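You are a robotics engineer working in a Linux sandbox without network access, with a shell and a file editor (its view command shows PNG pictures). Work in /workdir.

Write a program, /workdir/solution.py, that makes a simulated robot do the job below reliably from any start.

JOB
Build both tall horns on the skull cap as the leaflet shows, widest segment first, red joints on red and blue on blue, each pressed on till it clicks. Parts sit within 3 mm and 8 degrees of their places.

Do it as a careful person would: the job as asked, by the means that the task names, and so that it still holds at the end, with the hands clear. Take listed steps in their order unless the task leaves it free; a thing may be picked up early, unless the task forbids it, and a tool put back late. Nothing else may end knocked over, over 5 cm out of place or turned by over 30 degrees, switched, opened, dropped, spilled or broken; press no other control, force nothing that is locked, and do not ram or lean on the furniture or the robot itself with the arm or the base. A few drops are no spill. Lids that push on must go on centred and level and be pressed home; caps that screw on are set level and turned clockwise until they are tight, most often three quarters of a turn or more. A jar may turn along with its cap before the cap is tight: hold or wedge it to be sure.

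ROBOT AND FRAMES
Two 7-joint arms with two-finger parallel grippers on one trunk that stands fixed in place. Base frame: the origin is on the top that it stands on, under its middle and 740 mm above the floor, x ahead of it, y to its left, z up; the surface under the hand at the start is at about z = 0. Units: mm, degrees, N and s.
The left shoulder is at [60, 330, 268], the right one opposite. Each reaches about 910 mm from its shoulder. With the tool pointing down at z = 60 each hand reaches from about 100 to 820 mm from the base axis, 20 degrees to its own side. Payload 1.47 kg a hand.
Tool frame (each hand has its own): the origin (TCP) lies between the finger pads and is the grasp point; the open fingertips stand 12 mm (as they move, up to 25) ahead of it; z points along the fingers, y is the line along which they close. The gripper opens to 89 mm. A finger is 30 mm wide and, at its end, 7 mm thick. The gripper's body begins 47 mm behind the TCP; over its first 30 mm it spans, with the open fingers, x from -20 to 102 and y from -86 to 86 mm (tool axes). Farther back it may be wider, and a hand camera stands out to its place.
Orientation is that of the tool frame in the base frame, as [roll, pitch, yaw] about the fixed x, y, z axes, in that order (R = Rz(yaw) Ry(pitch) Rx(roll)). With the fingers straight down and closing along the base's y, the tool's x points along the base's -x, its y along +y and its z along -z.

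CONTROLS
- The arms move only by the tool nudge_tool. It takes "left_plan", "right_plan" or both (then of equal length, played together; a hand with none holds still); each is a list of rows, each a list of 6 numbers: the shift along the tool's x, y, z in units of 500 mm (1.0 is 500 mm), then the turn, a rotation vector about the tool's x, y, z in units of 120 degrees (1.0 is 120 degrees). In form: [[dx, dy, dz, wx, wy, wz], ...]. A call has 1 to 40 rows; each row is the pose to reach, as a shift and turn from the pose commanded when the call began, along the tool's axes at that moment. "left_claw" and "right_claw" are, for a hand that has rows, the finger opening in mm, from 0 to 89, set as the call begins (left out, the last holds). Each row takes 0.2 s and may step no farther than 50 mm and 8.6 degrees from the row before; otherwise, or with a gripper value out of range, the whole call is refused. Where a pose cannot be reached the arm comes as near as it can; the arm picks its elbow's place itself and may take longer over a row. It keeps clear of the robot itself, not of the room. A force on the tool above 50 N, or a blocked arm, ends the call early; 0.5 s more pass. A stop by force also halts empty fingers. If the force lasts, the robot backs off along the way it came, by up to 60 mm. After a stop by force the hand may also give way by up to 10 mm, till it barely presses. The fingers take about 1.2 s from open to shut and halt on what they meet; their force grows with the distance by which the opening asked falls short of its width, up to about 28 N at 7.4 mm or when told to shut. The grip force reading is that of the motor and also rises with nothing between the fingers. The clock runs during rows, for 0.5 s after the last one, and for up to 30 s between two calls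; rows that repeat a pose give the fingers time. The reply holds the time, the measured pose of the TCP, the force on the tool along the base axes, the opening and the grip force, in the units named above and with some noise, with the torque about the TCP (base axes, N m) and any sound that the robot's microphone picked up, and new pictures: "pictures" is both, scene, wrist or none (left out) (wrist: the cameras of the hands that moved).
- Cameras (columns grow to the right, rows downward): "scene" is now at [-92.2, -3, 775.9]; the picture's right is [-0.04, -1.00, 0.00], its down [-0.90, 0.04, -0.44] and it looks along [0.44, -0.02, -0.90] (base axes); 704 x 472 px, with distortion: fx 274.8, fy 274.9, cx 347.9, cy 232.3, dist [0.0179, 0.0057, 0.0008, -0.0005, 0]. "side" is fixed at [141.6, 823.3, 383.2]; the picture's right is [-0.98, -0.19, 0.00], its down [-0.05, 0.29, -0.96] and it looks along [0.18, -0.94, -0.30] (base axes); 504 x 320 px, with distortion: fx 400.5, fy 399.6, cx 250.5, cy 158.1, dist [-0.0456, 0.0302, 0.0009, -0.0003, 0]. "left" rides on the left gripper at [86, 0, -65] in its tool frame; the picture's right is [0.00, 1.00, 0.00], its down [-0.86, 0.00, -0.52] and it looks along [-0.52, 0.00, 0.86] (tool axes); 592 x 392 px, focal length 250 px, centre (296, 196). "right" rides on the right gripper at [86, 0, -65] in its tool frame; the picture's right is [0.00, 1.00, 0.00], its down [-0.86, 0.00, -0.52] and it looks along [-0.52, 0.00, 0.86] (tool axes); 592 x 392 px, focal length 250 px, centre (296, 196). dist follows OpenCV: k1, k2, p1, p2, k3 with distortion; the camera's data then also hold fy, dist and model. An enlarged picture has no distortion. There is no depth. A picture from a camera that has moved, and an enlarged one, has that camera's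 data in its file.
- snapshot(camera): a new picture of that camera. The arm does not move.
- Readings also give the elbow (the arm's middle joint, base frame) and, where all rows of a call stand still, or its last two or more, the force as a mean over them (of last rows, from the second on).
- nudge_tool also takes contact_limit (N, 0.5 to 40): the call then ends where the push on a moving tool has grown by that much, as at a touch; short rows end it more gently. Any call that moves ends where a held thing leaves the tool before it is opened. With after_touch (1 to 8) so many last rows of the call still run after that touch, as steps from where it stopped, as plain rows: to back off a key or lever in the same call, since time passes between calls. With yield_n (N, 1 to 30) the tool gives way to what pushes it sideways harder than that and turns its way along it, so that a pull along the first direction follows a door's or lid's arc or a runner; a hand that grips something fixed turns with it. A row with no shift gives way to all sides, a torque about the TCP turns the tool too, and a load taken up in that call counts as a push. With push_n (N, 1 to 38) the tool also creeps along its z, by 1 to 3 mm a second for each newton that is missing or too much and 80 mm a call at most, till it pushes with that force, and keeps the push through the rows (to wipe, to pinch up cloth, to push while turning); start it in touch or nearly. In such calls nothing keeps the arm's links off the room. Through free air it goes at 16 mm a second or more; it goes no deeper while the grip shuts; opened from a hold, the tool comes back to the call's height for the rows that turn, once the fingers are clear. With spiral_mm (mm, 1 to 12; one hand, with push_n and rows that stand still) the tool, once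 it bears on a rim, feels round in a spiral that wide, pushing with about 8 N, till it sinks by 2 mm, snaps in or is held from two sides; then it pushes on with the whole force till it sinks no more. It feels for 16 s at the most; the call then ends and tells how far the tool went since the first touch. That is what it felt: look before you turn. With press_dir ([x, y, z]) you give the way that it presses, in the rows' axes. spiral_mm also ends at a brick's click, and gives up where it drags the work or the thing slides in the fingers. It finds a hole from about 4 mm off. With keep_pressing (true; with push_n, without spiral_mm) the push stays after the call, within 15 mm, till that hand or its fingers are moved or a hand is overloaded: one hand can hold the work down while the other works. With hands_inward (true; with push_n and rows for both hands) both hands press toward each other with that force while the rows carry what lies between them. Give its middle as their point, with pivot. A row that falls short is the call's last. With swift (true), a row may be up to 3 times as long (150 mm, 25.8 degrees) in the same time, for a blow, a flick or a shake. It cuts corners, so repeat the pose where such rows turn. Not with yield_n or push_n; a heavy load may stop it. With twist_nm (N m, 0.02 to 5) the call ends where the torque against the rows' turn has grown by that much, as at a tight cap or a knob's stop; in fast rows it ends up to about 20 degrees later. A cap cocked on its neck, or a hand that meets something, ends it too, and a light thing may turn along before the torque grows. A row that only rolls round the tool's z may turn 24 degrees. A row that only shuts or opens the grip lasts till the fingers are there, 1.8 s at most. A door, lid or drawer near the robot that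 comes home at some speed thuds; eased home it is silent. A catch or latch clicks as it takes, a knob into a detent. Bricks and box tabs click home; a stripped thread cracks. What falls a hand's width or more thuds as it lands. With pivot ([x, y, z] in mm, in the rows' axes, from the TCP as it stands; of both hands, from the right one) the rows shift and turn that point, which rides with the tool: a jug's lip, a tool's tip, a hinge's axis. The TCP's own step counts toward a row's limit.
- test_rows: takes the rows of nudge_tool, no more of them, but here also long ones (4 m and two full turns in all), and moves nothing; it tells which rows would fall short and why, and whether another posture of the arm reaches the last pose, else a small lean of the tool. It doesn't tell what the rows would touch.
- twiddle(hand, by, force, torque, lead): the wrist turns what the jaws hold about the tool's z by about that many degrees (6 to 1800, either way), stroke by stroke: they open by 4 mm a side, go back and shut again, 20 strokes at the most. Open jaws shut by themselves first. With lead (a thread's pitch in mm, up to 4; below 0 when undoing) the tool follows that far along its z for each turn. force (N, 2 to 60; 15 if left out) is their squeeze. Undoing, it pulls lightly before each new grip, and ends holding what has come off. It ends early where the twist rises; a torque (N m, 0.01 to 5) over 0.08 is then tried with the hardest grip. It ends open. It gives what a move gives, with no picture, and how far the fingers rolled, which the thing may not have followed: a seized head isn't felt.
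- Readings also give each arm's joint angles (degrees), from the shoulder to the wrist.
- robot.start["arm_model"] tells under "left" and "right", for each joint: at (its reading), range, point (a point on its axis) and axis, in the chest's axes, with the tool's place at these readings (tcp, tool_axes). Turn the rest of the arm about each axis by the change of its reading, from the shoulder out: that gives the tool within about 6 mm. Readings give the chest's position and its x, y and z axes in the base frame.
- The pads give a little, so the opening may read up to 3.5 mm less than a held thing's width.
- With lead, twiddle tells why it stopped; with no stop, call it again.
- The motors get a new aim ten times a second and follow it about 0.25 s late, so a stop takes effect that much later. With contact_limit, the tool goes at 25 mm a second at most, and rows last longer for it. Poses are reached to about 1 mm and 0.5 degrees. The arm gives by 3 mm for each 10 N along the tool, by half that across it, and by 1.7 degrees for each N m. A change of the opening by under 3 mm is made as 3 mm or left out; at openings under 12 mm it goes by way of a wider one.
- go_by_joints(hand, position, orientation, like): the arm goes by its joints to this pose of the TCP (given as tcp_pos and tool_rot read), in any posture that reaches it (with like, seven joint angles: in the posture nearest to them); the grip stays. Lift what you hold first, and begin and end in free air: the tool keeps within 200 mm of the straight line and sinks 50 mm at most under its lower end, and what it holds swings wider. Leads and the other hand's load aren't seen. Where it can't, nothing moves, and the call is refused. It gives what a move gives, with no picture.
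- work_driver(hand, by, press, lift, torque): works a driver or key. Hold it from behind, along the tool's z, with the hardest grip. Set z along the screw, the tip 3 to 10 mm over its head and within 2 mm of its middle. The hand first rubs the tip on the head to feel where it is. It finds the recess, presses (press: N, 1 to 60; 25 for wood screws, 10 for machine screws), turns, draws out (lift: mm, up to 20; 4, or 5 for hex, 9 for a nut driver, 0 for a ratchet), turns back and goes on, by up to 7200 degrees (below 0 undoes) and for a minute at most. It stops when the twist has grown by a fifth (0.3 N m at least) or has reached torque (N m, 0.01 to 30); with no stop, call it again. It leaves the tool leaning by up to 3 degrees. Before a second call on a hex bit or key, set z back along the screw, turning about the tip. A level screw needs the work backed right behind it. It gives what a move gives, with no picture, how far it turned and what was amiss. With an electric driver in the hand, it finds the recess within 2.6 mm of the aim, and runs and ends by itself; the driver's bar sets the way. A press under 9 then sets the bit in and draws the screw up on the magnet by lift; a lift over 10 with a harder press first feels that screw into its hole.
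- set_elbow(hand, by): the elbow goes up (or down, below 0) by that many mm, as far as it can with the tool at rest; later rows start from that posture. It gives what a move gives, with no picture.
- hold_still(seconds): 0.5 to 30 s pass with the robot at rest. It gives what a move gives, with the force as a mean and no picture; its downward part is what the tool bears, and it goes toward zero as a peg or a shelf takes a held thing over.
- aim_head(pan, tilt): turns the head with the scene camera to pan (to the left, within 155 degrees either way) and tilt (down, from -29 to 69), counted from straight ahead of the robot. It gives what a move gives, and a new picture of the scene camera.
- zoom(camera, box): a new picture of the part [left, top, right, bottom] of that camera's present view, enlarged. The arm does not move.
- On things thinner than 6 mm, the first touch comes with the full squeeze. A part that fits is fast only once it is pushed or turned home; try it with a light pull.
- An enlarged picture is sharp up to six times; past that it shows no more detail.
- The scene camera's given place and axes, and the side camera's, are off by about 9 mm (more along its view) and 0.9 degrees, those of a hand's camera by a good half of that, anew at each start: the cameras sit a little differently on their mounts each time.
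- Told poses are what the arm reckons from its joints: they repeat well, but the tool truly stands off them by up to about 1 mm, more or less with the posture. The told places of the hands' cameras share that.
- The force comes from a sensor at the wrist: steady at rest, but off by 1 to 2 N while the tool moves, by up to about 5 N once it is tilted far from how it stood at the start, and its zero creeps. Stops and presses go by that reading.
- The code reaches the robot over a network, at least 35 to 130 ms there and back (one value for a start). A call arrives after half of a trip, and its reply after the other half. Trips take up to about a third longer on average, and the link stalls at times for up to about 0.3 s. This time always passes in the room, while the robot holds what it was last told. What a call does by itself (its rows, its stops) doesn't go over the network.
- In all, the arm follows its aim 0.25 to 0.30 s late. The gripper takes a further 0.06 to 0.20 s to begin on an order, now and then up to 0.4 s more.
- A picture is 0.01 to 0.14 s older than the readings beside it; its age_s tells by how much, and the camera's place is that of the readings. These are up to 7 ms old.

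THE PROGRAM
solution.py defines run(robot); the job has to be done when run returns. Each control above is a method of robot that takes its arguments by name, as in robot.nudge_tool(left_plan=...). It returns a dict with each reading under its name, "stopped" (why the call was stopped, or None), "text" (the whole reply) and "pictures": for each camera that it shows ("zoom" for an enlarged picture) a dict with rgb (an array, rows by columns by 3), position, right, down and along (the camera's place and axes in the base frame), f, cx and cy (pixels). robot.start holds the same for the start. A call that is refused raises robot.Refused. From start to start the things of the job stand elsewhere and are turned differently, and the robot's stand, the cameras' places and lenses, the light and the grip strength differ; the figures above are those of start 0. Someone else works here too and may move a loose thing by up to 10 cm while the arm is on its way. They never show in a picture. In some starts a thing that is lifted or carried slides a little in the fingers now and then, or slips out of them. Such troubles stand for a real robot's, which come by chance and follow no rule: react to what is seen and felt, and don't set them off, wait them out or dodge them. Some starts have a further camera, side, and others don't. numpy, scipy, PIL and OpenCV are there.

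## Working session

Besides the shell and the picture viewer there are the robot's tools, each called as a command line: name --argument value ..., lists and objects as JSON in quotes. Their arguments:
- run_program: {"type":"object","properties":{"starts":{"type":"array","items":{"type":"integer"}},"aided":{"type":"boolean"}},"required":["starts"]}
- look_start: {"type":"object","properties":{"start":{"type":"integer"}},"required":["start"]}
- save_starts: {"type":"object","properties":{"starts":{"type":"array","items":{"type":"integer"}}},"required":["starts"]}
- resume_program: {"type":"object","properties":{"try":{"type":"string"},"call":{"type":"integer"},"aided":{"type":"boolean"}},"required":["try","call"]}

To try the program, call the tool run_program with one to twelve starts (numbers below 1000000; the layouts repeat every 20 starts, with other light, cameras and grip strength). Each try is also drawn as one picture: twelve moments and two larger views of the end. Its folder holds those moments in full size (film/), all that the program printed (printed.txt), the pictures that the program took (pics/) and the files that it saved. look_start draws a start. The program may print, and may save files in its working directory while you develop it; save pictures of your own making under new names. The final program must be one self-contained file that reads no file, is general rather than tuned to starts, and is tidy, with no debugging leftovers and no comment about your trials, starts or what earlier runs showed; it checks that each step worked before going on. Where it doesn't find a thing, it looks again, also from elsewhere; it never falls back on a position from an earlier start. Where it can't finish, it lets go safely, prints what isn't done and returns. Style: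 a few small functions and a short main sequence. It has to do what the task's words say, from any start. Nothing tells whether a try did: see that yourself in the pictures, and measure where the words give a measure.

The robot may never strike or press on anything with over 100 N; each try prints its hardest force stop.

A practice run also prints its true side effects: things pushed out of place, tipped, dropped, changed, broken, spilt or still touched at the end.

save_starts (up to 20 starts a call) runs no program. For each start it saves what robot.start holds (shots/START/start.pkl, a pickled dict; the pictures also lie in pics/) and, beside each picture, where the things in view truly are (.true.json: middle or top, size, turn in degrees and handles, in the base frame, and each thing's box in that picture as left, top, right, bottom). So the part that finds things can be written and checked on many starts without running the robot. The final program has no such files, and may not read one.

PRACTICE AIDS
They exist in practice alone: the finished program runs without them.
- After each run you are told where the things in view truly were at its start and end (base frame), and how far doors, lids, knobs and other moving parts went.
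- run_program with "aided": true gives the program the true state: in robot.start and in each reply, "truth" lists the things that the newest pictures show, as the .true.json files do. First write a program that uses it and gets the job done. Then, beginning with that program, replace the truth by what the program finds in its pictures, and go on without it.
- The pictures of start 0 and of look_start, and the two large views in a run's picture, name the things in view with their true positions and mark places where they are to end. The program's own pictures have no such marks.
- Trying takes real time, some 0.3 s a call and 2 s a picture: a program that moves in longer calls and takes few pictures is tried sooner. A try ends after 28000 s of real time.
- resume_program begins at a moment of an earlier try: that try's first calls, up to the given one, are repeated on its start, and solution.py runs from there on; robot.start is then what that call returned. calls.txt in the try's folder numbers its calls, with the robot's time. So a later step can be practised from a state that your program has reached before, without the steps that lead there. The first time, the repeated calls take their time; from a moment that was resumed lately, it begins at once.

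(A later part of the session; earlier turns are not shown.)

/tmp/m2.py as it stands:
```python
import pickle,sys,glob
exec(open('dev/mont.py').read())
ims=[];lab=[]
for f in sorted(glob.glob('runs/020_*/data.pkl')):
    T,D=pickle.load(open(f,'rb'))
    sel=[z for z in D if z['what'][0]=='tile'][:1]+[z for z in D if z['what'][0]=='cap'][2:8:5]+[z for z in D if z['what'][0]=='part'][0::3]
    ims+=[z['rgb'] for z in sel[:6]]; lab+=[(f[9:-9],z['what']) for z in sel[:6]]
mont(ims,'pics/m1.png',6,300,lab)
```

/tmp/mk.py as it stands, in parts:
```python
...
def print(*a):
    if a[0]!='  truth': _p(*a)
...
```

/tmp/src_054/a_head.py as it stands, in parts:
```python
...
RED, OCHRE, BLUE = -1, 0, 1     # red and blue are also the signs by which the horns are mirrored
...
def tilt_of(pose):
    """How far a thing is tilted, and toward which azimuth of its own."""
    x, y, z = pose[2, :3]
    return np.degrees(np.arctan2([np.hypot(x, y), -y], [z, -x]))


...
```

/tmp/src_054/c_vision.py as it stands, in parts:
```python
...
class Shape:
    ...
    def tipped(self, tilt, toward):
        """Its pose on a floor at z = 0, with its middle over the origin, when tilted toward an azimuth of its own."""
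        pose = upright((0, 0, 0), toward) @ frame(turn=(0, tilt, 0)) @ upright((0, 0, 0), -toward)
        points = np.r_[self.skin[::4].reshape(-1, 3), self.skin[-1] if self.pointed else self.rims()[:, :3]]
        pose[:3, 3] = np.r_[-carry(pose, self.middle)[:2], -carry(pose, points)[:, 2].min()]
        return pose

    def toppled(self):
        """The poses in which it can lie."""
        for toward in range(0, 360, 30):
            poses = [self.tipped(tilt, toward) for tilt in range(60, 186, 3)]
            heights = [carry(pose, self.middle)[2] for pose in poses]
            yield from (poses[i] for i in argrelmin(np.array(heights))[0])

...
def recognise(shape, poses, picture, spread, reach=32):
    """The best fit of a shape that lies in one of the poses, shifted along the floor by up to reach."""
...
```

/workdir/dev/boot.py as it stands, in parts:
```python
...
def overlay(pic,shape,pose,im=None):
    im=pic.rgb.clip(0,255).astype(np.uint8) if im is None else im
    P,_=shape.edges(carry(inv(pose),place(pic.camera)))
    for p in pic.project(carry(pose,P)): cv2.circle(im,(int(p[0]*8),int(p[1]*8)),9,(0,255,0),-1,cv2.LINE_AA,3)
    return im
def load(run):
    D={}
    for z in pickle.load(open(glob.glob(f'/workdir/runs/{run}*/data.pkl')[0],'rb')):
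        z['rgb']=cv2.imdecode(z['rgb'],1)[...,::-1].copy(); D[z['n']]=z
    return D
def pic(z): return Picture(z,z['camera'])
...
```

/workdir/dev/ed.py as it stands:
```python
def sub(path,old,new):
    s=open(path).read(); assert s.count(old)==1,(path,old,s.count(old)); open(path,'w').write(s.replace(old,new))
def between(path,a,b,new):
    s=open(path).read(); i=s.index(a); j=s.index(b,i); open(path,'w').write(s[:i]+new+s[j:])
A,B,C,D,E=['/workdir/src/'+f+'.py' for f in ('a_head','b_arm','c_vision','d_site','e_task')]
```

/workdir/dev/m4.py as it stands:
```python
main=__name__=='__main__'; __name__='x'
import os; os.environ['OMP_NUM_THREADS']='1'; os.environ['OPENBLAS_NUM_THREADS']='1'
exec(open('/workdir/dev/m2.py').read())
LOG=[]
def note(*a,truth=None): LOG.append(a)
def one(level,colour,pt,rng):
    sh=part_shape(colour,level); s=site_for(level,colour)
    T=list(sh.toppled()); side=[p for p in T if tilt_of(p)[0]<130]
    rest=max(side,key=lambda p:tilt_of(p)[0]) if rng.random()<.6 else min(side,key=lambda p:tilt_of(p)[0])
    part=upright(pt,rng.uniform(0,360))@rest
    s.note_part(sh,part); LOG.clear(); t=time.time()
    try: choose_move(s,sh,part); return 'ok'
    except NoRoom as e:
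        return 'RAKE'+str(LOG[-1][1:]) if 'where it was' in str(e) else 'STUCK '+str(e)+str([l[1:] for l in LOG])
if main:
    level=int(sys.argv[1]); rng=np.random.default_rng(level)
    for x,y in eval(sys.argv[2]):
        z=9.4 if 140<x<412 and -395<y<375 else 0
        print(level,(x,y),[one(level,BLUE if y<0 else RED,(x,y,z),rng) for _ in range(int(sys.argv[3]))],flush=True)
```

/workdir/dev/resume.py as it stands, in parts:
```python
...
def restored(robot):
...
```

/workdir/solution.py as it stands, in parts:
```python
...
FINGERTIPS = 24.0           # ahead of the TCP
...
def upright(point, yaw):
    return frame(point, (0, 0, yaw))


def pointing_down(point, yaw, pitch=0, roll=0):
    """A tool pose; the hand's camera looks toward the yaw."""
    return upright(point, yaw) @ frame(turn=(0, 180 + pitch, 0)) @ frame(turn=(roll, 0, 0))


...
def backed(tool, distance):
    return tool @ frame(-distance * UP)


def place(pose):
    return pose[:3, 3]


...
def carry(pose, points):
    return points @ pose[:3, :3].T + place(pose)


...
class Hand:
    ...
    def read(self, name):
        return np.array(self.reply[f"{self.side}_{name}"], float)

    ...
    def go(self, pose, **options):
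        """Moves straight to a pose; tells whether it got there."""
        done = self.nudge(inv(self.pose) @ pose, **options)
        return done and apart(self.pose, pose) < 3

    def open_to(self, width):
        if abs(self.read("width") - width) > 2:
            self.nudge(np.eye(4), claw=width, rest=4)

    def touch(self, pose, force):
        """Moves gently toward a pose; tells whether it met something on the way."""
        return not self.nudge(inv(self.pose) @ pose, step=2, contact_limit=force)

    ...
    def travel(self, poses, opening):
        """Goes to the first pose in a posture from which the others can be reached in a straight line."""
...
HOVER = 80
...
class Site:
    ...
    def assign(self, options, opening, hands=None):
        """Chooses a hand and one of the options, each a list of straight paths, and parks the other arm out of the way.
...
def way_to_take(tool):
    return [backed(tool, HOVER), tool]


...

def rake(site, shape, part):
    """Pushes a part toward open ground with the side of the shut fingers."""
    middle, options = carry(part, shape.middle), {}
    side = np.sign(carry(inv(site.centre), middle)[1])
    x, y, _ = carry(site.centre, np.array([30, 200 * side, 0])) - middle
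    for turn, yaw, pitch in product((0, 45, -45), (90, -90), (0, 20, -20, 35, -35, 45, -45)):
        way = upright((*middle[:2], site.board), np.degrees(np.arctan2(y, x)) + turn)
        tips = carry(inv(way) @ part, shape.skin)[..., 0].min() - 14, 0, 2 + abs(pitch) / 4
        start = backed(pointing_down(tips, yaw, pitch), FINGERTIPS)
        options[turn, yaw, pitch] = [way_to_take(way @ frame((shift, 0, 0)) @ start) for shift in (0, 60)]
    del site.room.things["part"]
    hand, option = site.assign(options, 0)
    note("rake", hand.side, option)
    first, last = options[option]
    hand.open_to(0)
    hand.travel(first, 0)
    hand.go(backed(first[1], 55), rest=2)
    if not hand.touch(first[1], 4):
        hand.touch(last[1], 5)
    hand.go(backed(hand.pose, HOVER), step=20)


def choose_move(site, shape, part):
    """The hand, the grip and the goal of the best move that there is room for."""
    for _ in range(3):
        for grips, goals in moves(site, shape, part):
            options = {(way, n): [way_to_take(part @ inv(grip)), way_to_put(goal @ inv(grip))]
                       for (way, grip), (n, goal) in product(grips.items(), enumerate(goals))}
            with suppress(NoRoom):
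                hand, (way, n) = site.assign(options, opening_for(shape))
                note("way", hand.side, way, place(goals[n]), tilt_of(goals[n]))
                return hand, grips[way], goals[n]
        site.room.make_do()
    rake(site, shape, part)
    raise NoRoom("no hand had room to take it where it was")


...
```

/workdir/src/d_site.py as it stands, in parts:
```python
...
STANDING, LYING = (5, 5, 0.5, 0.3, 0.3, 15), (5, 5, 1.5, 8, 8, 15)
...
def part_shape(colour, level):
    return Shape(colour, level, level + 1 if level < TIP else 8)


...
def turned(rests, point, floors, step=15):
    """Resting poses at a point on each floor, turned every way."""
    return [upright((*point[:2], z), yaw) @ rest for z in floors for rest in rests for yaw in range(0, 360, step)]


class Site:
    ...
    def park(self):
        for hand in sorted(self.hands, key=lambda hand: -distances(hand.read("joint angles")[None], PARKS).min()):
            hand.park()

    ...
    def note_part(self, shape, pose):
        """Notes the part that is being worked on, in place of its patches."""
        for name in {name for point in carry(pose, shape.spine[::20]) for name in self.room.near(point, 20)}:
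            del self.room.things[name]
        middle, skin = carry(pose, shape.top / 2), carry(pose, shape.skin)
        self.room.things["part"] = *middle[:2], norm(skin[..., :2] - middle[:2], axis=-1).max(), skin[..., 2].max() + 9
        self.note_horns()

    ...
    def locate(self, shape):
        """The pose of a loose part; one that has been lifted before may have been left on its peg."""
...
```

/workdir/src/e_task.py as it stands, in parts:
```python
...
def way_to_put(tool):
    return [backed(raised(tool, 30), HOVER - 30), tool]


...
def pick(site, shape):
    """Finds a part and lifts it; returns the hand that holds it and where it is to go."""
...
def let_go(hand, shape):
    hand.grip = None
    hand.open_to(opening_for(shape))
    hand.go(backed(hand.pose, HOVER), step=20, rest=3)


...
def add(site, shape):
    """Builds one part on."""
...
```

```bash
cd /workdir && cat runs/055_start112/notes.txt | cut -c1-200; cat /tmp/m4a.txt /tmp/m4b.txt; ls runs/055_start112/film runs/055_start112/pics | head -40
```

```text
[1] PART 6 1 
[8] locate [ 224.9 -193.1   36.7] [ 215.4 -181.4    9.7] -160.25 [   0.1 -113.4] 0.51 [ 45.8] | true [235.0, -198.0, 22.0] yaw err -45.2 tilt 77 z [-4.0, 47.0]
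[10] way left (0, 0, -1) [ 285.6 -106.8  217.7] [   0. -180.] 
[14] pick left high [ 217.5 -181.5    9.7] -164.16 [   0.  -109.1] 0.19 0.19 | true [235.0, -198.0, 22.0] yaw err -49.2 tilt 77 z [-4.0, 47.0]
[14] TROUBLE it has been moved 
[19] sighted 37.18 
[19] follow [ 0.  0.  0.] -0.00 
[25] locate [ 224.9 -193.1   36.7] [ 210.1 -184.5   20.4] -115.07 [ 75.1  58.8] 0.58 [ 37.6] | true [235.0, -198.0, 22.0] yaw err -0.1 tilt 77 z [-4.0, 47.0]
[25] way right (57, 180) [ 312.9 -264.2    9.7] [   0. -180.] 
[30] pick right high [ 210.3 -184.    20.6] -114.63 [ 75.1  58.8] 0.49 0.51 | true [235.0, -198.0, 22.0] yaw err 0.4 tilt 77 z [-4.0, 47.0]
[32] pick right close [ 210.8 -184.4   20.8] -114.66 [ 75.1  58.8] 0.44 0.45 | true [235.0, -198.0, 22.0] yaw err 0.3 tilt 77 z [-4.0, 47.0]
[35] pick right between the fingers [ 211.1 -184.7   21. ] -114.59 [ 75.1  58.8] 0.44 0.45 | true [235.0, -198.0, 22.0] yaw err 0.4 tilt 77 z [-4.0, 47.0]
[38]   in hand [-0.2 -0.1 -0.2] [-0.3 -0.6  0.4] 0.40 | true [235.0, -196.0, 102.0] yaw err -1.0 tilt 74 z [76.0, 128.0]
[38]   in hand [ 0.7  1.4 -1.8] [ 1.2 -1.6  0.5] 0.53 | true [235.0, -196.0, 102.0] yaw err 0.2 tilt 74 z [76.0, 128.0]
[43] set down [ 313.  -263.4   10.3] [   0.1  115.8] [ 1.1  0.2  0.6] | true [313.0, -270.0, 36.0] yaw err 6.7 tilt 3 z [8.0, 64.0]
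[53] locate [ 304.7 -267.    36.7] [ 313.1 -264.3    9.8] 174.88 [   0.1  171.6] 0.67 [ 46.9] | true [312.0, -269.0, 36.0] yaw err 1.9 tilt 0 z [9.0, 63.0]
[53] way right (0, 0, 1) [ 285.6 -106.8  217.7] [   0. -180.] 
[57] pick right high [ 313.2 -263.3    9.8] 174.47 [   0.1  175.1] 0.67 0.67 | true [312.0, -269.0, 36.0] yaw err 1.5 tilt 0 z [9.0, 63.0]
[59] pick right close [ 313.2 -263.3    9.7] 174.55 [   0.1 -176.7] 0.62 0.67 | true [312.0, -269.0, 36.0] yaw err 1.6 tilt 0 z [9.0, 63.0]
[62] pick right between the fingers [ 313.2 -263.4    9.5] 174.64 [   0.1 -178.3] 0.60 0.64 | true [312.0, -269.0, 36.0] yaw err 1.6 tilt 0 z [9.0, 63.0]
[65]   in hand [-0.1  0.1 -0. ] [ 0.   0.  -0.2] 0.62 | true [312.0, -269.0, 116.0] yaw err 0.6 tilt 0 z [89.0, 143.0]
[65]   in hand [ 0.1  0.5 -0.4] [ 0.5 -0.2 -0.5] 0.65 | true [312.0, -269.0, 116.0] yaw err 0.2 tilt 0 z [89.0, 143.0]
[68]   in hand [-0.   0.1 -0. ] [ 0.   0.  -0.1] 0.58 | true [292.0, -109.0, 324.0] yaw err 0.8 tilt 1 z [297.0, 351.0]
[68]   in hand [ 1.3  2.2 -0.6] [-0.7  0.2  0.2] 0.55 | true [292.0, -109.0, 324.0] yaw err 1.1 tilt 1 z [297.0, 351.0]
[69] joint [-0.7 -0.9 -0. ] [-0.  0. -0.] 0.55 
[71]   in hand [ 0.7  1.2  0. ] [-0.  -0.   0.1] 0.45 | true [290.0, -108.0, 264.0] yaw err 0.2 tilt 0 z [237.0, 291.0]
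[71]   in hand [ 1.3  2.  -0.5] [-0.7  0.   0.2] 0.55 | true [290.0, -108.0, 264.0] yaw err 0.4 tilt 0 z [237.0, 291.0]
[73] touch [-0.3  0.7  6.8] [-0.2 -0.1  0.2] 
[76] eased [-0.   0.9  6.9] False 
[77] SNAP between [0.8, -0.1, 0.4] [0.2, -8.6, 26.0]
[78] pressed [ 0.5  3.7 -6. ] True 
[81] sits [ 0.3  0.2  0.1] [-0. -0.  8.] 0.55 | true [292.0, -107.0, 244.0] yaw err 2.9 tilt 4 z [216.0, 272.0]
6 (125, -300) ['STUCK no hand has room there[]', 'STUCK no hand has room there[]']
6 (125, -220) ['ok', 'ok']
6 (125, -120) ['ok', 'ok']
6 (135, -400) ['STUCK no hand has room there[]', "RAKE('right', (45, 90, -45))"]
6 (250, -400) ['ok', 'ok']
6 (330, -410) ['ok', 'ok']
6 (400, -380) ['ok', 'ok']
6 (405, -300) ['ok', 'ok']
6 (405, -150) ['ok', 'STUCK no hand has room there[]']
6 (400, 0) ['ok', 'STUCK no hand has room there[]']
6 (160, 0) ["RAKE('right', (45, -90, 0))", "RAKE('right', (45, -90, 0))"]
6 (175, -60) ['ok', 'STUCK no hand has room there[]']
6 (260, -135) ['STUCK no hand has room there[]', 'STUCK no hand has room there[]']
6 (340, -70) ['STUCK no hand has room there[]', 'STUCK no hand has room there[]']
3 (125, -300) ['STUCK no hand has room there[]', 'STUCK no hand has room there[]']
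3 (150, -330) ["RAKE('right', (45, 90, -35))", "RAKE('right', (45, 90, -35))"]
3 (125, -220) ['ok', 'ok']
3 (125, -120) ['ok', 'ok']
3 (135, -400) ['STUCK no hand has room there[]', 'STUCK no hand has room there[]']
3 (250, -400) ['ok', 'ok']
3 (330, -410) ['ok', 'ok']
3 (400, -380) ["RAKE('right', (-45, -90, 0))", "RAKE('right', (-45, -90, 0))"]
3 (400, -300) ['ok', "RAKE('left', (-45, -90, -20))"]
3 (400, -150) ['ok', "RAKE('right', (45, -90, 20))"]
3 (395, 0) ['ok', 'ok']
3 (160, 0) ["RAKE('right', (45, -90, 0))", 'ok']
3 (170, -60) ['ok', "RAKE('left', (0, 90, -35))"]
3 (260, -145) ["RAKE('left', (45, 90, -20))", "RAKE('left', (45, 90, -20))"]
3 (350, -70) ['ok', 'STUCK no hand has room there[]']
runs/055_start112/film:
00_0s.png
01_38s.png
02_88s.png
03_135s.png
04_193s.png
05_300s.png
06_411s.png
07_633s.png
08_741s.png
09_870s.png
10_1022s.png
11_1169s.png

runs/055_start112/pics:
749_scene.json
749_scene.png
750_zoom.json
750_zoom.png
751_zoom.json
751_zoom.png
756_zoom.json
756_zoom.png
762_zoom.json
762_zoom.png
766_zoom.json
766_zoom.png
767_zoom.json
767_zoom.png
768_zoom.json
768_zoom.png
769_zoom.json
769_zoom.png
773_zoom.json
773_zoom.png
779_zoom.json
779_zoom.png
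781_zoom.json
781_zoom.png
784_zoom.json
```

View /workdir/runs/055_start112/film.png

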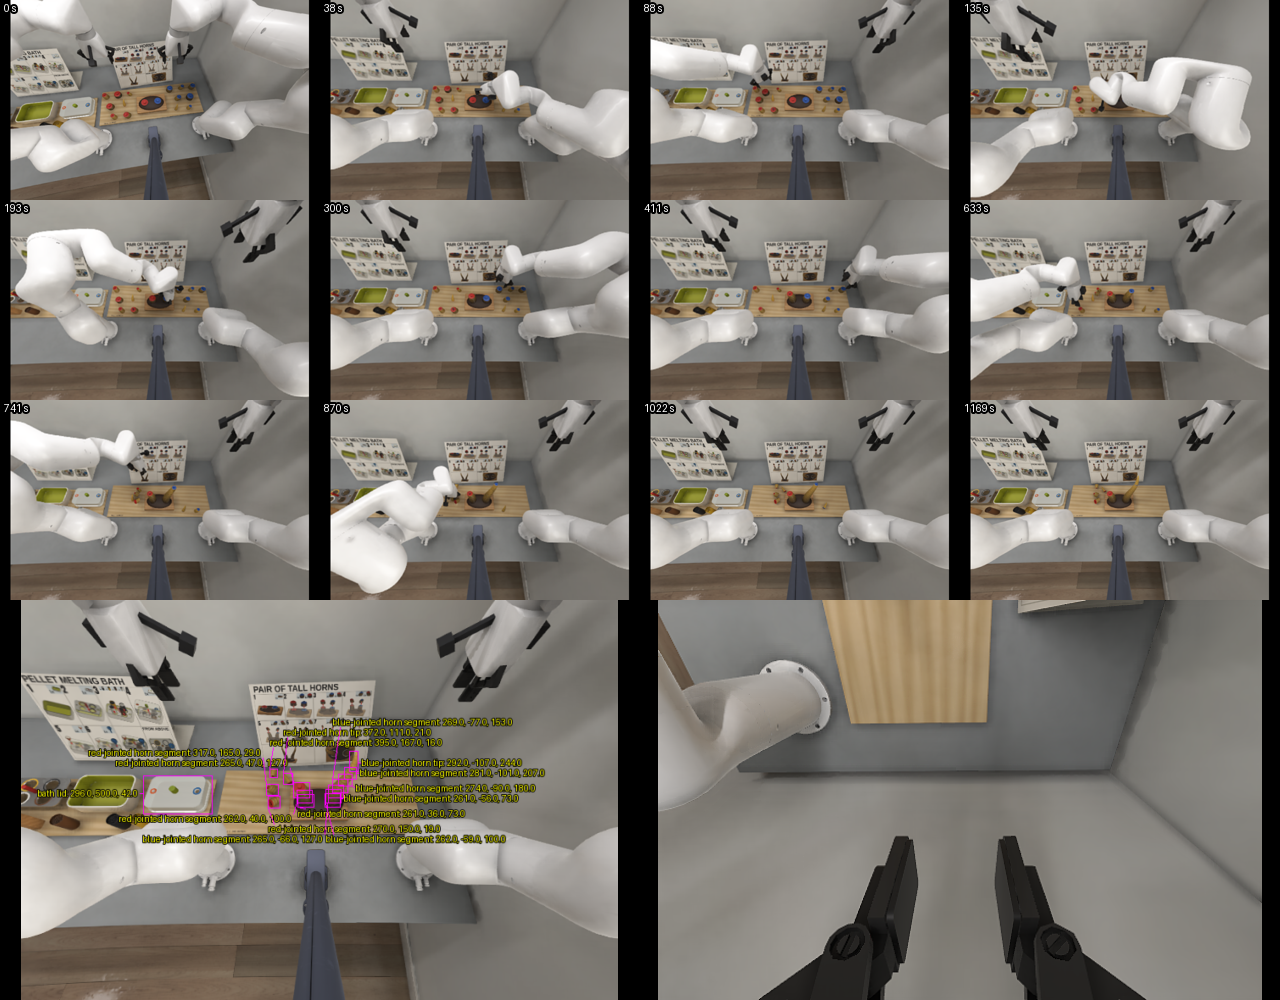

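```bash
cd /workdir && python - <<'E'
import glob,re,collections
T=collections.defaultdict(list)
for f in sorted(glob.glob('runs/04[4-9]*/notes.txt')+glob.glob('runs/05*/notes.txt')):
    lv=None
    for l in open(f):
        m=re.search(r'PART (\d) (-?1)',l)
        if m: lv=int(m[1])
        m=re.search(r'\] sits .*yaw err (\S+) tilt (\d+)',l)
        if m: T[lv].append((float(m[1]),int(m[2]),f[5:-10]))
for lv in sorted(T):
    print(lv,len(T[lv]),'yaw',sorted(round(abs(t[0]),1) for t in T[lv])[-6:],'tilt',sorted(collections.Counter(t[1] for t in T[lv]).items()))
print([t for t in T[6] if t[1]>1])
E
grep -h -B7 "\] sits" runs/054*/notes.txt | grep -E "pressed \[" | tail -3; for f in runs/054*/notes.txt; do awk '/PART 6/{p=1} p&&/touch|eased|pressed|sits/' $f | cut -c1-130; done | head -70
```

```text
0 20 yaw [1.0, 1.0, 1.0, 1.1, 2.1, 3.1] tilt [(0, 20)]
1 20 yaw [2.0, 2.1, 2.7, 2.7, 3.0, 3.5] tilt [(0, 20)]
2 20 yaw [1.0, 1.0, 1.1, 1.9, 1.9, 2.8] tilt [(0, 20)]
3 20 yaw [1.0, 1.0, 1.1, 1.1, 1.2, 1.3] tilt [(0, 20)]
4 18 yaw [0.2, 0.9, 0.9, 1.1, 1.2, 2.0] tilt [(0, 18)]
5 18 yaw [0.9, 0.9, 0.9, 1.0, 1.2, 2.0] tilt [(0, 18)]
6 21 yaw [1.0, 1.1, 1.1, 1.8, 2.0, 2.9] tilt [(0, 16), (1, 4), (4, 1)]
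[(2.9, 4, '055_start112')]
[548] pressed [ 0.6  0.4 -0.8] True 
[588] pressed [ 0.4 -2.1 -2.5] True 
[629] pressed [ 3.5  2.5 -2.8] True 
[604] touch [-0.5 -1.   6.3] [-0.3 -0.1  0.9] 
[610] eased [-0.2 -0.6  5.8] False 
[612] pressed [-0.1 -1.3 -2.7] True 
[615] sits [-0.5 -0.1 -0. ] [ 0.   0.   1.6] 0.60 | true [343.0, -12.0, 244.0] yaw err 0.1 tilt 0 z [217.0, 271.0]
[670] touch [-0.3  0.5  6.4] [-0.4  1.2 -1.5] 
[677] eased [ 0.1  0.6  4.5] False 
[679] pressed [ 0.4  3.3 -3.7] True 
[682] sits [ 0.1  0.6  0. ] [-0.   0.  -1.4] 0.58 | true [343.0, -208.0, 244.0] yaw err 1.0 tilt 0 z [217.0, 271.0]
[569] touch [-0.6 -0.5  6.9] [-0.3 -0.1  0.8] 
[575] eased [ 0.7 -0.3  5.1] False 
[577] pressed [-0.2 -2.  -1.9] True 
[580] sits [ 0.2 -0.5  0. ] [ 0.   0.   0.5] 0.51 | true [343.0, 38.0, 244.0] yaw err -0.9 tilt 0 z [217.0, 271.0]
[611] touch [ 0.5  0.1  6.6] [ 0.2  0.   0.9] 
[617] eased [ 0.7  0.5  6.4] False 
[619] pressed [ 1.8  3.6 -2.4] True 
[622] sits [-0.1  0.3 -0. ] [-0.   0.   0.4] 0.62 | true [342.0, -158.0, 244.0] yaw err 0.1 tilt 0 z [217.0, 271.0]
[628] touch [-0.5 -0.6  7.3] [ 0.2 -0.6  0.3] 
[633] eased [-0.1 -0.8  7.2] False 
[637] touch [-0.3 -0.7  7.2] [ 0.  -0.1  0.9] 
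[641] eased [ 0.3  0.5  7.5] False 
[645] touch [-0.5 -0.7  7.2] [-0.3  0.   0.6] 
[650] eased [-0.1 -0.5  7.1] False 
[652] pressed [ 0.7 -3.9 -1.6] True 
[655] sits [ 0.2 -0.2  0. ] [ 0.  -0.   0.8] 0.58 | true [292.0, 88.0, 244.0] yaw err -1.8 tilt 0 z [217.0, 271.0]
[686] touch [ 0.2  0.3  7.4] [-0.2  0.1  1.2] 
[691] eased [ 0.6  0.7  7.4] False 
[695] touch [-0.   0.2  7.4] [-0.5  0.2  1.4] 
[700] eased [ 0.4  0.5  7.5] False 
[704] touch [ 0.2  0.4  7.2] [ 0.2  0.1  0.5] 
[709] eased [ 0.4  0.3  7.4] False 
[711] pressed [ 3.6  2.8 -2.4] True 
[714] sits [ 0.5  0.4  0. ] [-0.   0.   0.2] 0.59 | true [293.0, -108.0, 244.0] yaw err 0.2 tilt 0 z [217.0, 271.0]
[568] touch [-0.4 -0.1  6.9] [ 0.3  0.   0.8] 
[573] eased [ 0.3 -1.4  6. ] False 
[575] pressed [ 0.3 -2.8 -3.3] True 
[578] sits [-0. -0.  0.] [ 0.   0.  -0.5] 0.66 | true [293.0, 88.0, 244.0] yaw err 0.0 tilt 0 z [217.0, 271.0]
[609] touch [ 0.4  0.1  6.8] [ 0.1  0.2  0.5] 
[615] eased [ 1.1  1.1  5.4] False 
[617] pressed [ 2.9  3.  -2.4] True 
[620] sits [ 0.2 -0.  -0. ] [-0.   0.  -1.9] 0.54 | true [292.0, -108.0, 244.0] yaw err 2.0 tilt 0 z [217.0, 271.0]
[623] touch [-0.2 -0.7  5.7] [ 0.1  0.1  0.3] 
[628] eased [ 0.3 -1.4  4.9] False 
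[630] pressed [ 0.5 -3.1 -4.4] True 
[633] sits [ 0.  -0.3  0. ] [ 0.   0.  -0.2] 0.61 | true [293.0, 87.0, 244.0] yaw err -0.0 tilt 0 z [217.0, 271.0]
[663] touch [ 0.4  0.4  5.7] [-0.3  0.5  0.2] 
[669] eased [ 0.5 -0.4  4.4] False 
[671] pressed [ 2.6  0.6 -2.2] True 
[674] sits [ 0.9  0.7  0. ] [ 0.  -0.  -1.2] 0.48 | true [292.0, -109.0, 244.0] yaw err 0.9 tilt 0 z [217.0, 271.0]
[617] touch [-0.1 -0.7  6.6] [ 0.2 -0.2  0.4] 
[621] eased [ 0.7 -0.9  6. ] False 
[623] pressed [ 0.4 -3.7 -1.9] True 
[626] sits [-0.  -0.2  0. ] [ 0.   0.   0.2] 0.62 | true [293.0, 87.0, 244.0] yaw err -0.9 tilt 0 z [217.0, 271.0]
[557] touch [-0.7 -0.6  6.1] [-0.2  0.   0.8] 
[563] eased [ 0.7  0.1  4.4] False 
[565] pressed [-0.4 -1.7 -3.7] True 
[568] sits [-0.5 -0.4  0. ] [ 0.1  0.   0.9] 0.56 | true [292.0, 88.0, 244.0] yaw err 0.2 tilt 0 z [217.0, 271.0]
[599] touch [ 0.6  0.1  6.6] [ 0.  -0.1  0.4] 
[604] eased [ 0.7  1.   5.6] False 
[606] pressed [ 2.5  2.6 -1.7] True 
[609] sits [ 0.2  0.1  0. ] [-0.  -0.   0.7] 0.55 | true [292.0, -109.0, 244.0] yaw err 1.1 tilt 0 z [217.0, 271.0]
[582] touch [-0.7 -0.4  7.2] [ 0.3  0.2  1. ] 
[586] eased [ 0.8 -0.7  6.7] False 
[588] pressed [ 0.4 -2.1 -2.5] True 
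[591] sits [ 0.3 -0.3  0.1] [ 0.   0.  -0.7] 0.59 | true [293.0, 88.0, 244.0] yaw err 0.0 tilt 0 z [217.0, 271.0]
[622] touch [ 0.7  0.9  6.6] [-0.3 -0.2 -0.1] 
[627] eased [ 1.7  0.9  5.7] False 
[629] pressed [ 3.5  2.5 -2.8] True 
[632] sits [ 0.3  0.1  0.1] [-0.   0.  -1.8] 0.50 | true [292.0, -109.0, 244.0] yaw err 1.0 tilt 1 z [216.0, 271.0]
```

```bash
cd /workdir && python - <<'E'
exec(open('dev/ed.py').read())
between(E,'def rake(site, shape, part):','def choose_move(','''def strokes(site, shape, part, turn):
    """Ways to push a part with the side of the shut fingers, turned by so much from the direction of open ground."""
    middle = carry(part, shape.middle)
    x, y, _ = carry(site.centre, np.array([30, np.copysign(200, carry(inv(site.centre), middle)[1]), 0])) - middle
    way = upright((*middle[:2], site.board), np.degrees(np.arctan2(y, x)) + turn)
    behind = carry(inv(way) @ part, shape.skin)[..., 0].min() - 14
    return {(turn, yaw, pitch): [way_to_take(way @ backed(pointing_down((behind + gone, 0, 2 + abs(pitch) / 4), yaw, pitch), FINGERTIPS))
                                 for gone in (0, 60)]
            for yaw, pitch in product((90, -90), (0, 20, -20, 35, -35, 45, -45))}


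def rake(site, shape, part):
    """Pushes a part out of a tight place."""
    del site.room.things["part"]
    for turn in (0, 45, -45, 90, -90):
        options = strokes(site, shape, part, turn)
        with suppress(NoRoom):
            hand, option = site.assign(options, 0)
            note("rake", hand.side, option)
            (over, start), (_, end) = options[option]
            hand.open_to(0)
            hand.travel([over, start], 0)
            if hand.go(backed(start, 55), rest=2) and not hand.touch(start, 4):
                hand.touch(end, 5)
            hand.go(backed(hand.pose, HOVER), step=20)
            return


''')
sub(E,'''"no hand had room to take it where it was"''','''"no hand had room to take it"''')
E
sed -i "s/if 'where it was' in str(e)/if LOG/" dev/m4.py
(python dev/m4.py 6 "[(405,-150),(400,0),(175,-60),(260,-140),(350,-70),(165,-330)]" 2 > /tmp/m4a.txt 2>&1 &) ; grep -E "PART|EVENT|TROUBLE" runs/040_start4/notes.txt | tail -5; head -5 runs/051_start4/notes.txt | cut -c1-200; grep -n "built=" runs/051_start4/solution.py | cut -c1-200
```

```text
[710] TROUBLE it has been moved 
[802] TROUBLE it is not to be found 
[879] TROUBLE it is not to be found 
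[955] TROUBLE it has been moved 
[1070] TROUBLE it has been moved 
[1] PART 6 -1 
[7] locate [ 372.   253.    36.2] [ 361.7  267.8   19.9] 66.48 [ 73.9 -52.6] 0.56 [ 40.8] | true [387.0, 260.0, 22.0] yaw err -3.5 tilt 77 z [-4.0, 47.0]
[7] way left (73, 0) [ 293.6  258.    19.8] [ 73.9 -52.6] 
[11] pick left high [ 361.2  267.9   20. ] 68.21 [ 73.9 -52.6] 0.43 0.45 | true [387.0, 260.0, 22.0] yaw err -1.8 tilt 77 z [-4.0, 47.0]
[13] pick left close [ 361.1  268.1   20.1] 68.16 [ 73.9 -52.7] 0.43 0.45 | true [387.0, 260.0, 22.0] yaw err -1.8 tilt 77 z [-4.0, 47.0]
1183:    s.cap=upright([260.5, -9.9, 55.2],0.18); s.board=55.2-46; s.built={RED:6,BLUE:6}; s.tried=Counter(); s.vacated=None; s.centre=s.cap
```

```bash
cd /workdir && cat > dev/raketest.py <<'E'
def run(robot):
    site=restored(robot); shape=part_shape(RED,6)
    part=site.locate(shape); site.note_part(shape,part)
    rake(site,shape,part)
    hand,goal=pick(site,shape)
    options={}
    for yaw,pitch in product(range(0,360,30),(30,-30,40,-40)):
        tool=backed(pointing_down((158,318,site.board+22),yaw,pitch),FINGERTIPS)
        options[yaw,pitch]=[way_to_put(tool)]
    _,o=site.assign(options,40,[hand]); hand.travel(options[o][0],40); hand.go(options[o][0][1]); let_go(hand,shape)
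    try: add(site,shape)
    except Trouble as t: print("TROUBLE",t)
    site.park()
E
python dev/resume.py 040_start4 623 6 6 dev/raketest.py; sleep 100; cat /tmp/m4a.txt
```

```text
6 (405, -150) ['ok', 'ok']
6 (400, 0) ['ok', 'ok']
6 (175, -60) ["RAKE('left', (0, -90, 35))", 'ok']
6 (260, -140) ["RAKE('right', (90, 90, -45))", "RAKE('right', (90, 90, -45))"]
6 (350, -70) ['STUCK no hand had room to take it[]', 'STUCK no hand had room to take it[]']
6 (165, -330) ["RAKE('right', (45, 90, -35))", 'ok']
```

resume_program --try "040_start4" --call 623 --aided true

```text
start 4: the program crashed; ended at 946 s after 34 calls; force stops 0; side effects: th red6 is still touched; picture: runs/056_start4/film.png
truly, at the start (base frame, mm): red-jointed horn segment middle [365.0, 230.0, 27.0], turned -81.0 degrees; red-jointed horn segment middle [274.0, 281.0, 27.0], turned -62.0 degrees; red-jointed horn segment middle [194.0, 164.0, 27.0], turned -71.0 degrees; red-jointed horn segment middle [363.0, 320.0, 26.0], turned -109.0 degrees; red-jointed horn segment middle [195.0, 254.0, 26.0], turned -104.0 degrees; red-jointed horn segment middle [361.0, 144.0, 26.0], turned -64.0 degrees; red-jointed horn tip middle [283.0, 183.0, 36.0], turned -125.0 degrees; blue-jointed horn segment middle [275.0, -300.0, 27.0], turned -67.0 degrees; blue-jointed horn segment middle [361.0, -161.0, 27.0], turned -69.0 degrees; blue-jointed horn segment middle [361.0, -339.0, 27.0], turned -92.0 degrees; blue-jointed horn segment middle [278.0, -210.0, 26.0], turned -104.0 degrees; blue-jointed horn segment middle [366.0, -255.0, 26.0], turned -105.0 degrees; blue-jointed horn segment middle [194.0, -274.0, 26.0], turned -107.0 degrees; blue-jointed horn tip middle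 [200.0, -181.0, 36.0], turned -94.0 degrees; tall horn leaflet middle [546.0, 111.0, 133.0], turned -93.0 degrees; skull cap middle [260.0, -10.0, 37.0], turned -90.0 degrees
truly, at the end (base frame, mm): red-jointed horn segment middle [261.0, 36.0, 73.0], turned -90.0 degrees; red-jointed horn segment middle [262.0, 39.0, 100.0], turned -88.0 degrees; red-jointed horn segment middle [265.0, 46.0, 127.0], turned -91.0 degrees; red-jointed horn segment middle [269.0, 57.0, 153.0], turned -90.0 degrees; red-jointed horn segment middle [275.0, 70.0, 180.0], turned -89.0 degrees; red-jointed horn segment middle [282.0, 80.0, 207.0], turned -90.0 degrees; red-jointed horn tip middle [354.0, 225.0, 100.0], turned -126.0 degrees; blue-jointed horn segment middle [261.0, -57.0, 73.0], turned -91.0 degrees; blue-jointed horn segment middle [262.0, -60.0, 100.0], turned -91.0 degrees; blue-jointed horn segment middle [265.0, -67.0, 127.0], turned -90.0 degrees; blue-jointed horn segment middle [269.0, -78.0, 153.0], turned -90.0 degrees; blue-jointed horn segment middle [275.0, -91.0, 180.0], turned -90.0 degrees; blue-jointed horn segment middle [282.0, -101.0, 207.0], turned -89.0 degrees; blue-jointed horn tip middle [201.0, -182.0, 36.0], turned -94.0 degrees; tall horn leaflet middle [546.0, 111.0, 133.0], turned -93.0 degrees; skull cap middle [261.0, -11.0, 37.0], turned -90.0 degrees
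calls 34 clock 946.0
Traceback (most recent call last):
  File "solution.py", line 1302, in run
    try: _run(ROBOT)
         ~~~~^^^^^^^
  File "solution.py", line 1248, in run
    _,o=site.assign(options,40,[hand]); hand.travel(options[o][0],40); hand.go(options[o][0][1]); let_go(hand,shape)
        ~~~~~~~~~~~^^^^^^^^^^^^^^^^^^^
  File "solution.py", line 749, in assign
    raise NoRoom("no hand has room there")
<run_path>.NoRoom: no hand has room there
```

```bash
cd /workdir && cat runs/056_start4/notes.txt | cut -c1-200; grep -v zoom runs/056_start4/log.txt | sed -n 8,20p | cut -c1-260
```

```text
[7] locate [ 371.9  253.1   36.2] [ 362.3  267.4   20.1] 67.79 [ 75.9 -79.6] 0.42 [ 27.9] | true [387.0, 260.0, 22.0] yaw err -2.2 tilt 77 z [-4.0, 47.0]
[7] rake left (0, 90, 0) 
[21] locate [ 340.   221.    36.2] [ 331.4  238.5   19.9] 55.69 [ 74.7 -79.9] 0.57 [ 42.1] | true [354.0, 225.0, 21.0] yaw err -1.3 tilt 77 z [-3.0, 44.0]
[22] way right (39, 0) [ 316.8 -223.1    9.2] [   0. -180.] 
[26] pick right high [ 331.   238.2   19.9] 56.78 [ 74.7 -80. ] 0.65 0.64 | true [354.0, 225.0, 21.0] yaw err -0.2 tilt 77 z [-3.0, 44.0]
[28] pick right close [ 330.8  238.3   19.8] 56.76 [ 74.7 -80. ] 0.55 0.61 | true [354.0, 225.0, 21.0] yaw err -0.2 tilt 77 z [-3.0, 44.0]
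[31] pick right between the fingers [ 330.8  238.3   19.6] 56.78 [ 74.7 -80. ] 0.54 0.53 | true [354.0, 225.0, 21.0] yaw err -0.2 tilt 77 z [-3.0, 44.0]
[34]   in hand [-0.2  0.3 -0.3] [ 0.  -0.3 -0.3] 0.30 | true [354.0, 225.0, 100.0] yaw err 2.4 tilt 78 z [78.0, 123.0]
[34]   in hand [ 1.2 -1.1 -0.9] [ 1.7 -2.5  0.6] 0.55 | true [354.0, 225.0, 100.0] yaw err 0.5 tilt 78 z [78.0, 123.0]
9 go_by_joints {'hand': 'left', 'position': [408.2, 286.7, 115.2], 'like': [1.9, -12.4, 5.3, 150.5, 1.7, 41.9, 135.0], 'orientation': [180.0, 0.0, 129.2]} -> 886.2 [408.7, 287.2, 115.2] [-179.8, 0.0, 129.2] F [-0.1, 0.3, -0.3] M [-0.02, -0.02, 0.02] w 0.0 q [1
10 nudge_tool {'left_plan': [-0.0, -0.7, 0.0, -0.2, -0.0, -0.0, 4]} -> 887.6 [408.3, 286.7, 115.2] [-179.9, 0.0, 129.3] F [-0.2, 0.1, -0.3] M [-0.01, -0.03, 0.01] w 0.0 q [1, -12, 6, 150, 2, 42, 135] []
11 nudge_tool {'left_plan': [0.1, -0.0, 25.0, -0.1, 0.0, 0.1, 3]} -> 888.9 [407.0, 286.2, 89.6] [179.9, 0.1, 129.3] F [-0.1, 0.3, -0.2] M [-0.03, -0.03, 0.01] w 0.0 q [1, -9, 6, 152, 2, 36, 135] []
12 nudge_tool {'contact_limit': 4, 'left_plan': [-0.2, 1.1, 54.4, 0.1, 0.1, 0.1, 29]} -> 895.3 [408.4, 287.2, 35.5] [179.8, 0.1, 129.3] F [-0.3, 0.1, -0.3] M [0.0, -0.05, 0.02] w 0.0 q [0, 1, 6, 154, 0, 25, 137] []
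13 nudge_tool {'contact_limit': 5, 'left_plan': [-0.1, -60.5, 0.1, 0.2, 0.1, 0.1, 32]} -> 902.4 [361.7, 249.4, 35.5] [-179.8, -0.2, 128.8] F [0.0, 0.4, -0.4] M [-0.04, 0.0, 0.02] w 0.0 q [5, -5, 11, 161, 2, 24, 142] []
14 nudge_tool {'left_plan': [-0.0, 0.0, -80.0, -0.0, -0.0, 0.0, 5]} -> 904.0 [362.3, 249.1, 115.8] [-179.8, -0.1, 128.9] F [0.0, 0.2, -0.3] M [-0.02, -0.01, 0.02] w 0.0 q [6, -20, 10, 157, 5, 43, 140] []
15 go_by_joints {'hand': 'left', 'position': [358.8, 330.0, 437.0], 'like': [0.0, -30.0, 0.0, 110.0, 0.0, 100.0, -90.0], 'orientation': [180.0, 0.0, -90.0]} -> 909.4 [358.9, 330.0, 436.8] [179.8, 0.1, -90.2] F [-0.4, 0.3, -0.2] M [-0.02, -0.07, 0.02] w 0.0 q [
18 nudge_tool {'left_plan': [0.0, 0.0, 0.0, 0.0, 0.0, 0.0, 5], 'left_claw': 89.0} -> 912.8 [358.9, 330.0, 436.7] [179.8, 0.1, -90.1] F [-0.2, 0.2, -0.3] M [-0.01, -0.04, 0.03] w 88.8 q [1, -30, 0, 110, 0, 100, -90] []
19 go_by_joints {'hand': 'left', 'position': [340.0, 221.0, 116.2], 'like': [7.9, -23.9, 14.2, 159.7, 8.2, 43.9, -75.0], 'orientation': [180.0, 0.0, -90.0]} -> 914.8 [339.2, 221.0, 116.0] [180.0, 0.0, -90.0] F [-0.1, 0.4, -0.3] M [-0.03, -0.05, 0.02] w 88.8 q 
20 nudge_tool {'left_plan': [-0.0, -0.8, -0.2, 0.0, -0.0, 0.0, 4]} -> 916.3 [340.3, 221.0, 116.1] [180.0, 0.0, -90.1] F [-0.2, 0.3, -0.1] M [-0.03, -0.04, 0.01] w 88.8 q [10, -24, 12, 160, 7, 44, -74] []
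   # locate [ 340.   221.    36.2] [ 331.4  238.5   19.9] 55.69 [ 74.7 -79.9] 0.57 [ 42.1] | true [354.0, 225.0, 21.0] yaw err -1.3 tilt 77 z [-3.0, 44.0]
22 go_by_joints {'hand': 'left', 'position': [358.8, 330.0, 437.0], 'like': [0.0, -30.0, 0.0, 110.0, 0.0, 100.0, -90.0], 'orientation': [180.0, 0.0, -90.0]} -> 928.4 [358.7, 330.2, 437.1] [179.8, -0.1, -90.0] F [-0.2, -0.1, -0.3] M [0.03, -0.03, 0.03] w 88.8 q
   # way right (39, 0) [ 316.8 -223.1    9.2] [   0. -180.] 
```

```bash
cd /workdir && sed -i 's/(158,318,site.board+22)/(162,-318*hand.arm.inboard,site.board+22)/; s/(30,-30,40,-40)/(30,-30,40,-40,50,-50)/' dev/raketest.py && python dev/resume.py 040_start4 623 6 6 dev/raketest.py
```

```text
(no output)
```

resume_program --try "040_start4" --call 623 --aided true

```text
start 4: the program crashed; ended at 933 s after 29 calls; force stops 0; side effects: th red6 is still touched; picture: runs/057_start4/film.png
truly, at the start (base frame, mm): red-jointed horn segment middle [365.0, 230.0, 27.0], turned -81.0 degrees; red-jointed horn segment middle [274.0, 281.0, 27.0], turned -62.0 degrees; red-jointed horn segment middle [194.0, 164.0, 27.0], turned -71.0 degrees; red-jointed horn segment middle [363.0, 320.0, 26.0], turned -109.0 degrees; red-jointed horn segment middle [195.0, 254.0, 26.0], turned -104.0 degrees; red-jointed horn segment middle [361.0, 144.0, 26.0], turned -64.0 degrees; red-jointed horn tip middle [283.0, 183.0, 36.0], turned -125.0 degrees; blue-jointed horn segment middle [275.0, -300.0, 27.0], turned -67.0 degrees; blue-jointed horn segment middle [361.0, -161.0, 27.0], turned -69.0 degrees; blue-jointed horn segment middle [361.0, -339.0, 27.0], turned -92.0 degrees; blue-jointed horn segment middle [278.0, -210.0, 26.0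], turned -104.0 degrees; blue-jointed horn segment middle [366.0, -255.0, 26.0], turned -105.0 degrees; blue-jointed horn segment middle [194.0, -274.0, 26.0], turned -107.0 degrees; blue-jointed horn tip middle [200.0, -181.0, 36.0], turned -94.0 degrees; tall horn leaflet middle [546.0, 111.0, 133.0], turned -93.0 degrees; skull cap middle [260.0, -10.0, 37.0], turned -90.0 degrees
truly, at the end (base frame, mm): red-jointed horn segment middle [261.0, 36.0, 73.0], turned -90.0 degrees; red-jointed horn segment middle [262.0, 39.0, 100.0], turned -88.0 degrees; red-jointed horn segment middle [265.0, 46.0, 127.0], turned -91.0 degrees; red-jointed horn segment middle [269.0, 57.0, 153.0], turned -90.0 degrees; red-jointed horn segment middle [275.0, 70.0, 180.0], turned -89.0 degrees; red-jointed horn segment middle [282.0, 80.0, 207.0], turned -90.0 degrees; red-jointed horn tip middle [355.0, 224.0, 21.0], turned -121.0 degrees; blue-jointed horn segment middle [261.0, -57.0, 73.0], turned -91.0 degrees; blue-jointed horn segment middle [262.0, -60.0, 100.0], turned -91.0 degrees; blue-jointed horn segment middle [265.0, -67.0, 127.0], turned -90.0 degrees; blue-jointed horn segment middle [269.0, -78.0, 153.0], turned -90.0 degrees; blue-jointed horn segment middle [275.0, -91.0, 180.0], turned -90.0 degrees; blue-jointed horn segment middle [282.0, -101.0, 207.0], turned -89.0 degrees; blue-jointed horn tip middle [201.0, -182.0, 36.0], turned -94.0 degrees; tall horn leaflet middle [546.0, 111.0, 133.0], turned -93.0 degrees; tall horn board middle [281.0, -10.0, 5.0], turned -90.0 degrees
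calls 29 clock 932.8
Traceback (most recent call last):
  File "solution.py", line 1302, in run
    try: _run(ROBOT)
         ~~~~^^^^^^^
  File "solution.py", line 1243, in run
    hand,goal=pick(site,shape)
              ~~~~^^^^^^^^^^^^
  File "solution.py", line 1046, in pick
    part = approach(hand, shape, part, planned)
  File "solution.py", line 1031, in approach
    raise Trouble("the fingers meet something")
<run_path>.Trouble: the fingers meet something
```

```bash
cd /workdir && grep -v -E "in hand|pick " runs/057_start4/notes.txt | cut -c1-200
```

```text
[7] locate [ 372.   253.    36.2] [ 361.9  267.9   20. ] 66.17 [ 73.5 -53.4] 0.56 [ 41.4] | true [387.0, 260.0, 22.0] yaw err -3.8 tilt 77 z [-4.0, 47.0]
[7] rake left (0, 90, 0) 
[21] locate [ 338.6  219.8   36.2] [ 341.7  236.3    9.2] -24.04 [  0.  -69.4] 0.51 [ 50.8] | true [353.0, 223.0, 21.0] yaw err -81.0 tilt 77 z [-3.0, 44.0]
[21] way left (0, 0, -1) [ 286.1   87.1  217.2] [   0. -180.] 
```

```bash
cd /workdir && grep -E "pick " runs/057_start4/notes.txt | cut -c1-150; cat > /tmp/t.py <<'E'
exec(open('/workdir/dev/boot.py').read())
ims=[]
for run,n,c,pt in (('057_start4',21,RED,(338.6,219.8,36)),('055_start112',8,BLUE,(224.9,-193.1,36))):
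    D=load(run); p=pic(D[n]); sh=part_shape(c,6); t=time.time()
    a=recognise(sh,turned([sh.tipped(0,0)],np.array(pt),[9.4]),p,STANDING); t1=time.time()-t
    b=recognise(sh,turned(list(sh.toppled()),np.array(pt),[9.4,0]),p,LYING)
    print(a[1],b[1],place(b[0]),tilt_of(b[0]),t1,time.time()-t)
    ims+=[overlay(p,sh,a[0]),overlay(p,sh,b[0])]
ims=[cv2.resize(i,(600,400)) for i in ims]
cv2.imwrite('/tmp/o.png',np.vstack([np.hstack(ims[:2]),np.hstack(ims[2:])])[...,::-1])
E
python /tmp/t.py
```

```text
[25] pick left high [ 343.5  236.1    9.1] -24.97 [  0.1 -71.3] 0.24 0.24 | true [353.0, 223.0, 21.0] yaw err -82.0 tilt 77 z [-3.0, 44.0]
[27] pick left close [ 343.5  235.4    9.2] -29.57 [  0.1 -72. ] 0.25 0.30 | true [353.0, 223.0, 21.0] yaw err -86.6 tilt 77 z [-3.0, 44.0]
0.49644188935828165 0.5066008231571285 [330.93 236.54  20.7 ] [ 79.43 -82.73] 0.3659393787384033 2.232332944869995
0.5077926401828218 0.6534780294175773 [ 210.35 -184.56   20.48] [73.29 61.07] 0.39006757736206055 2.1363391876220703
```

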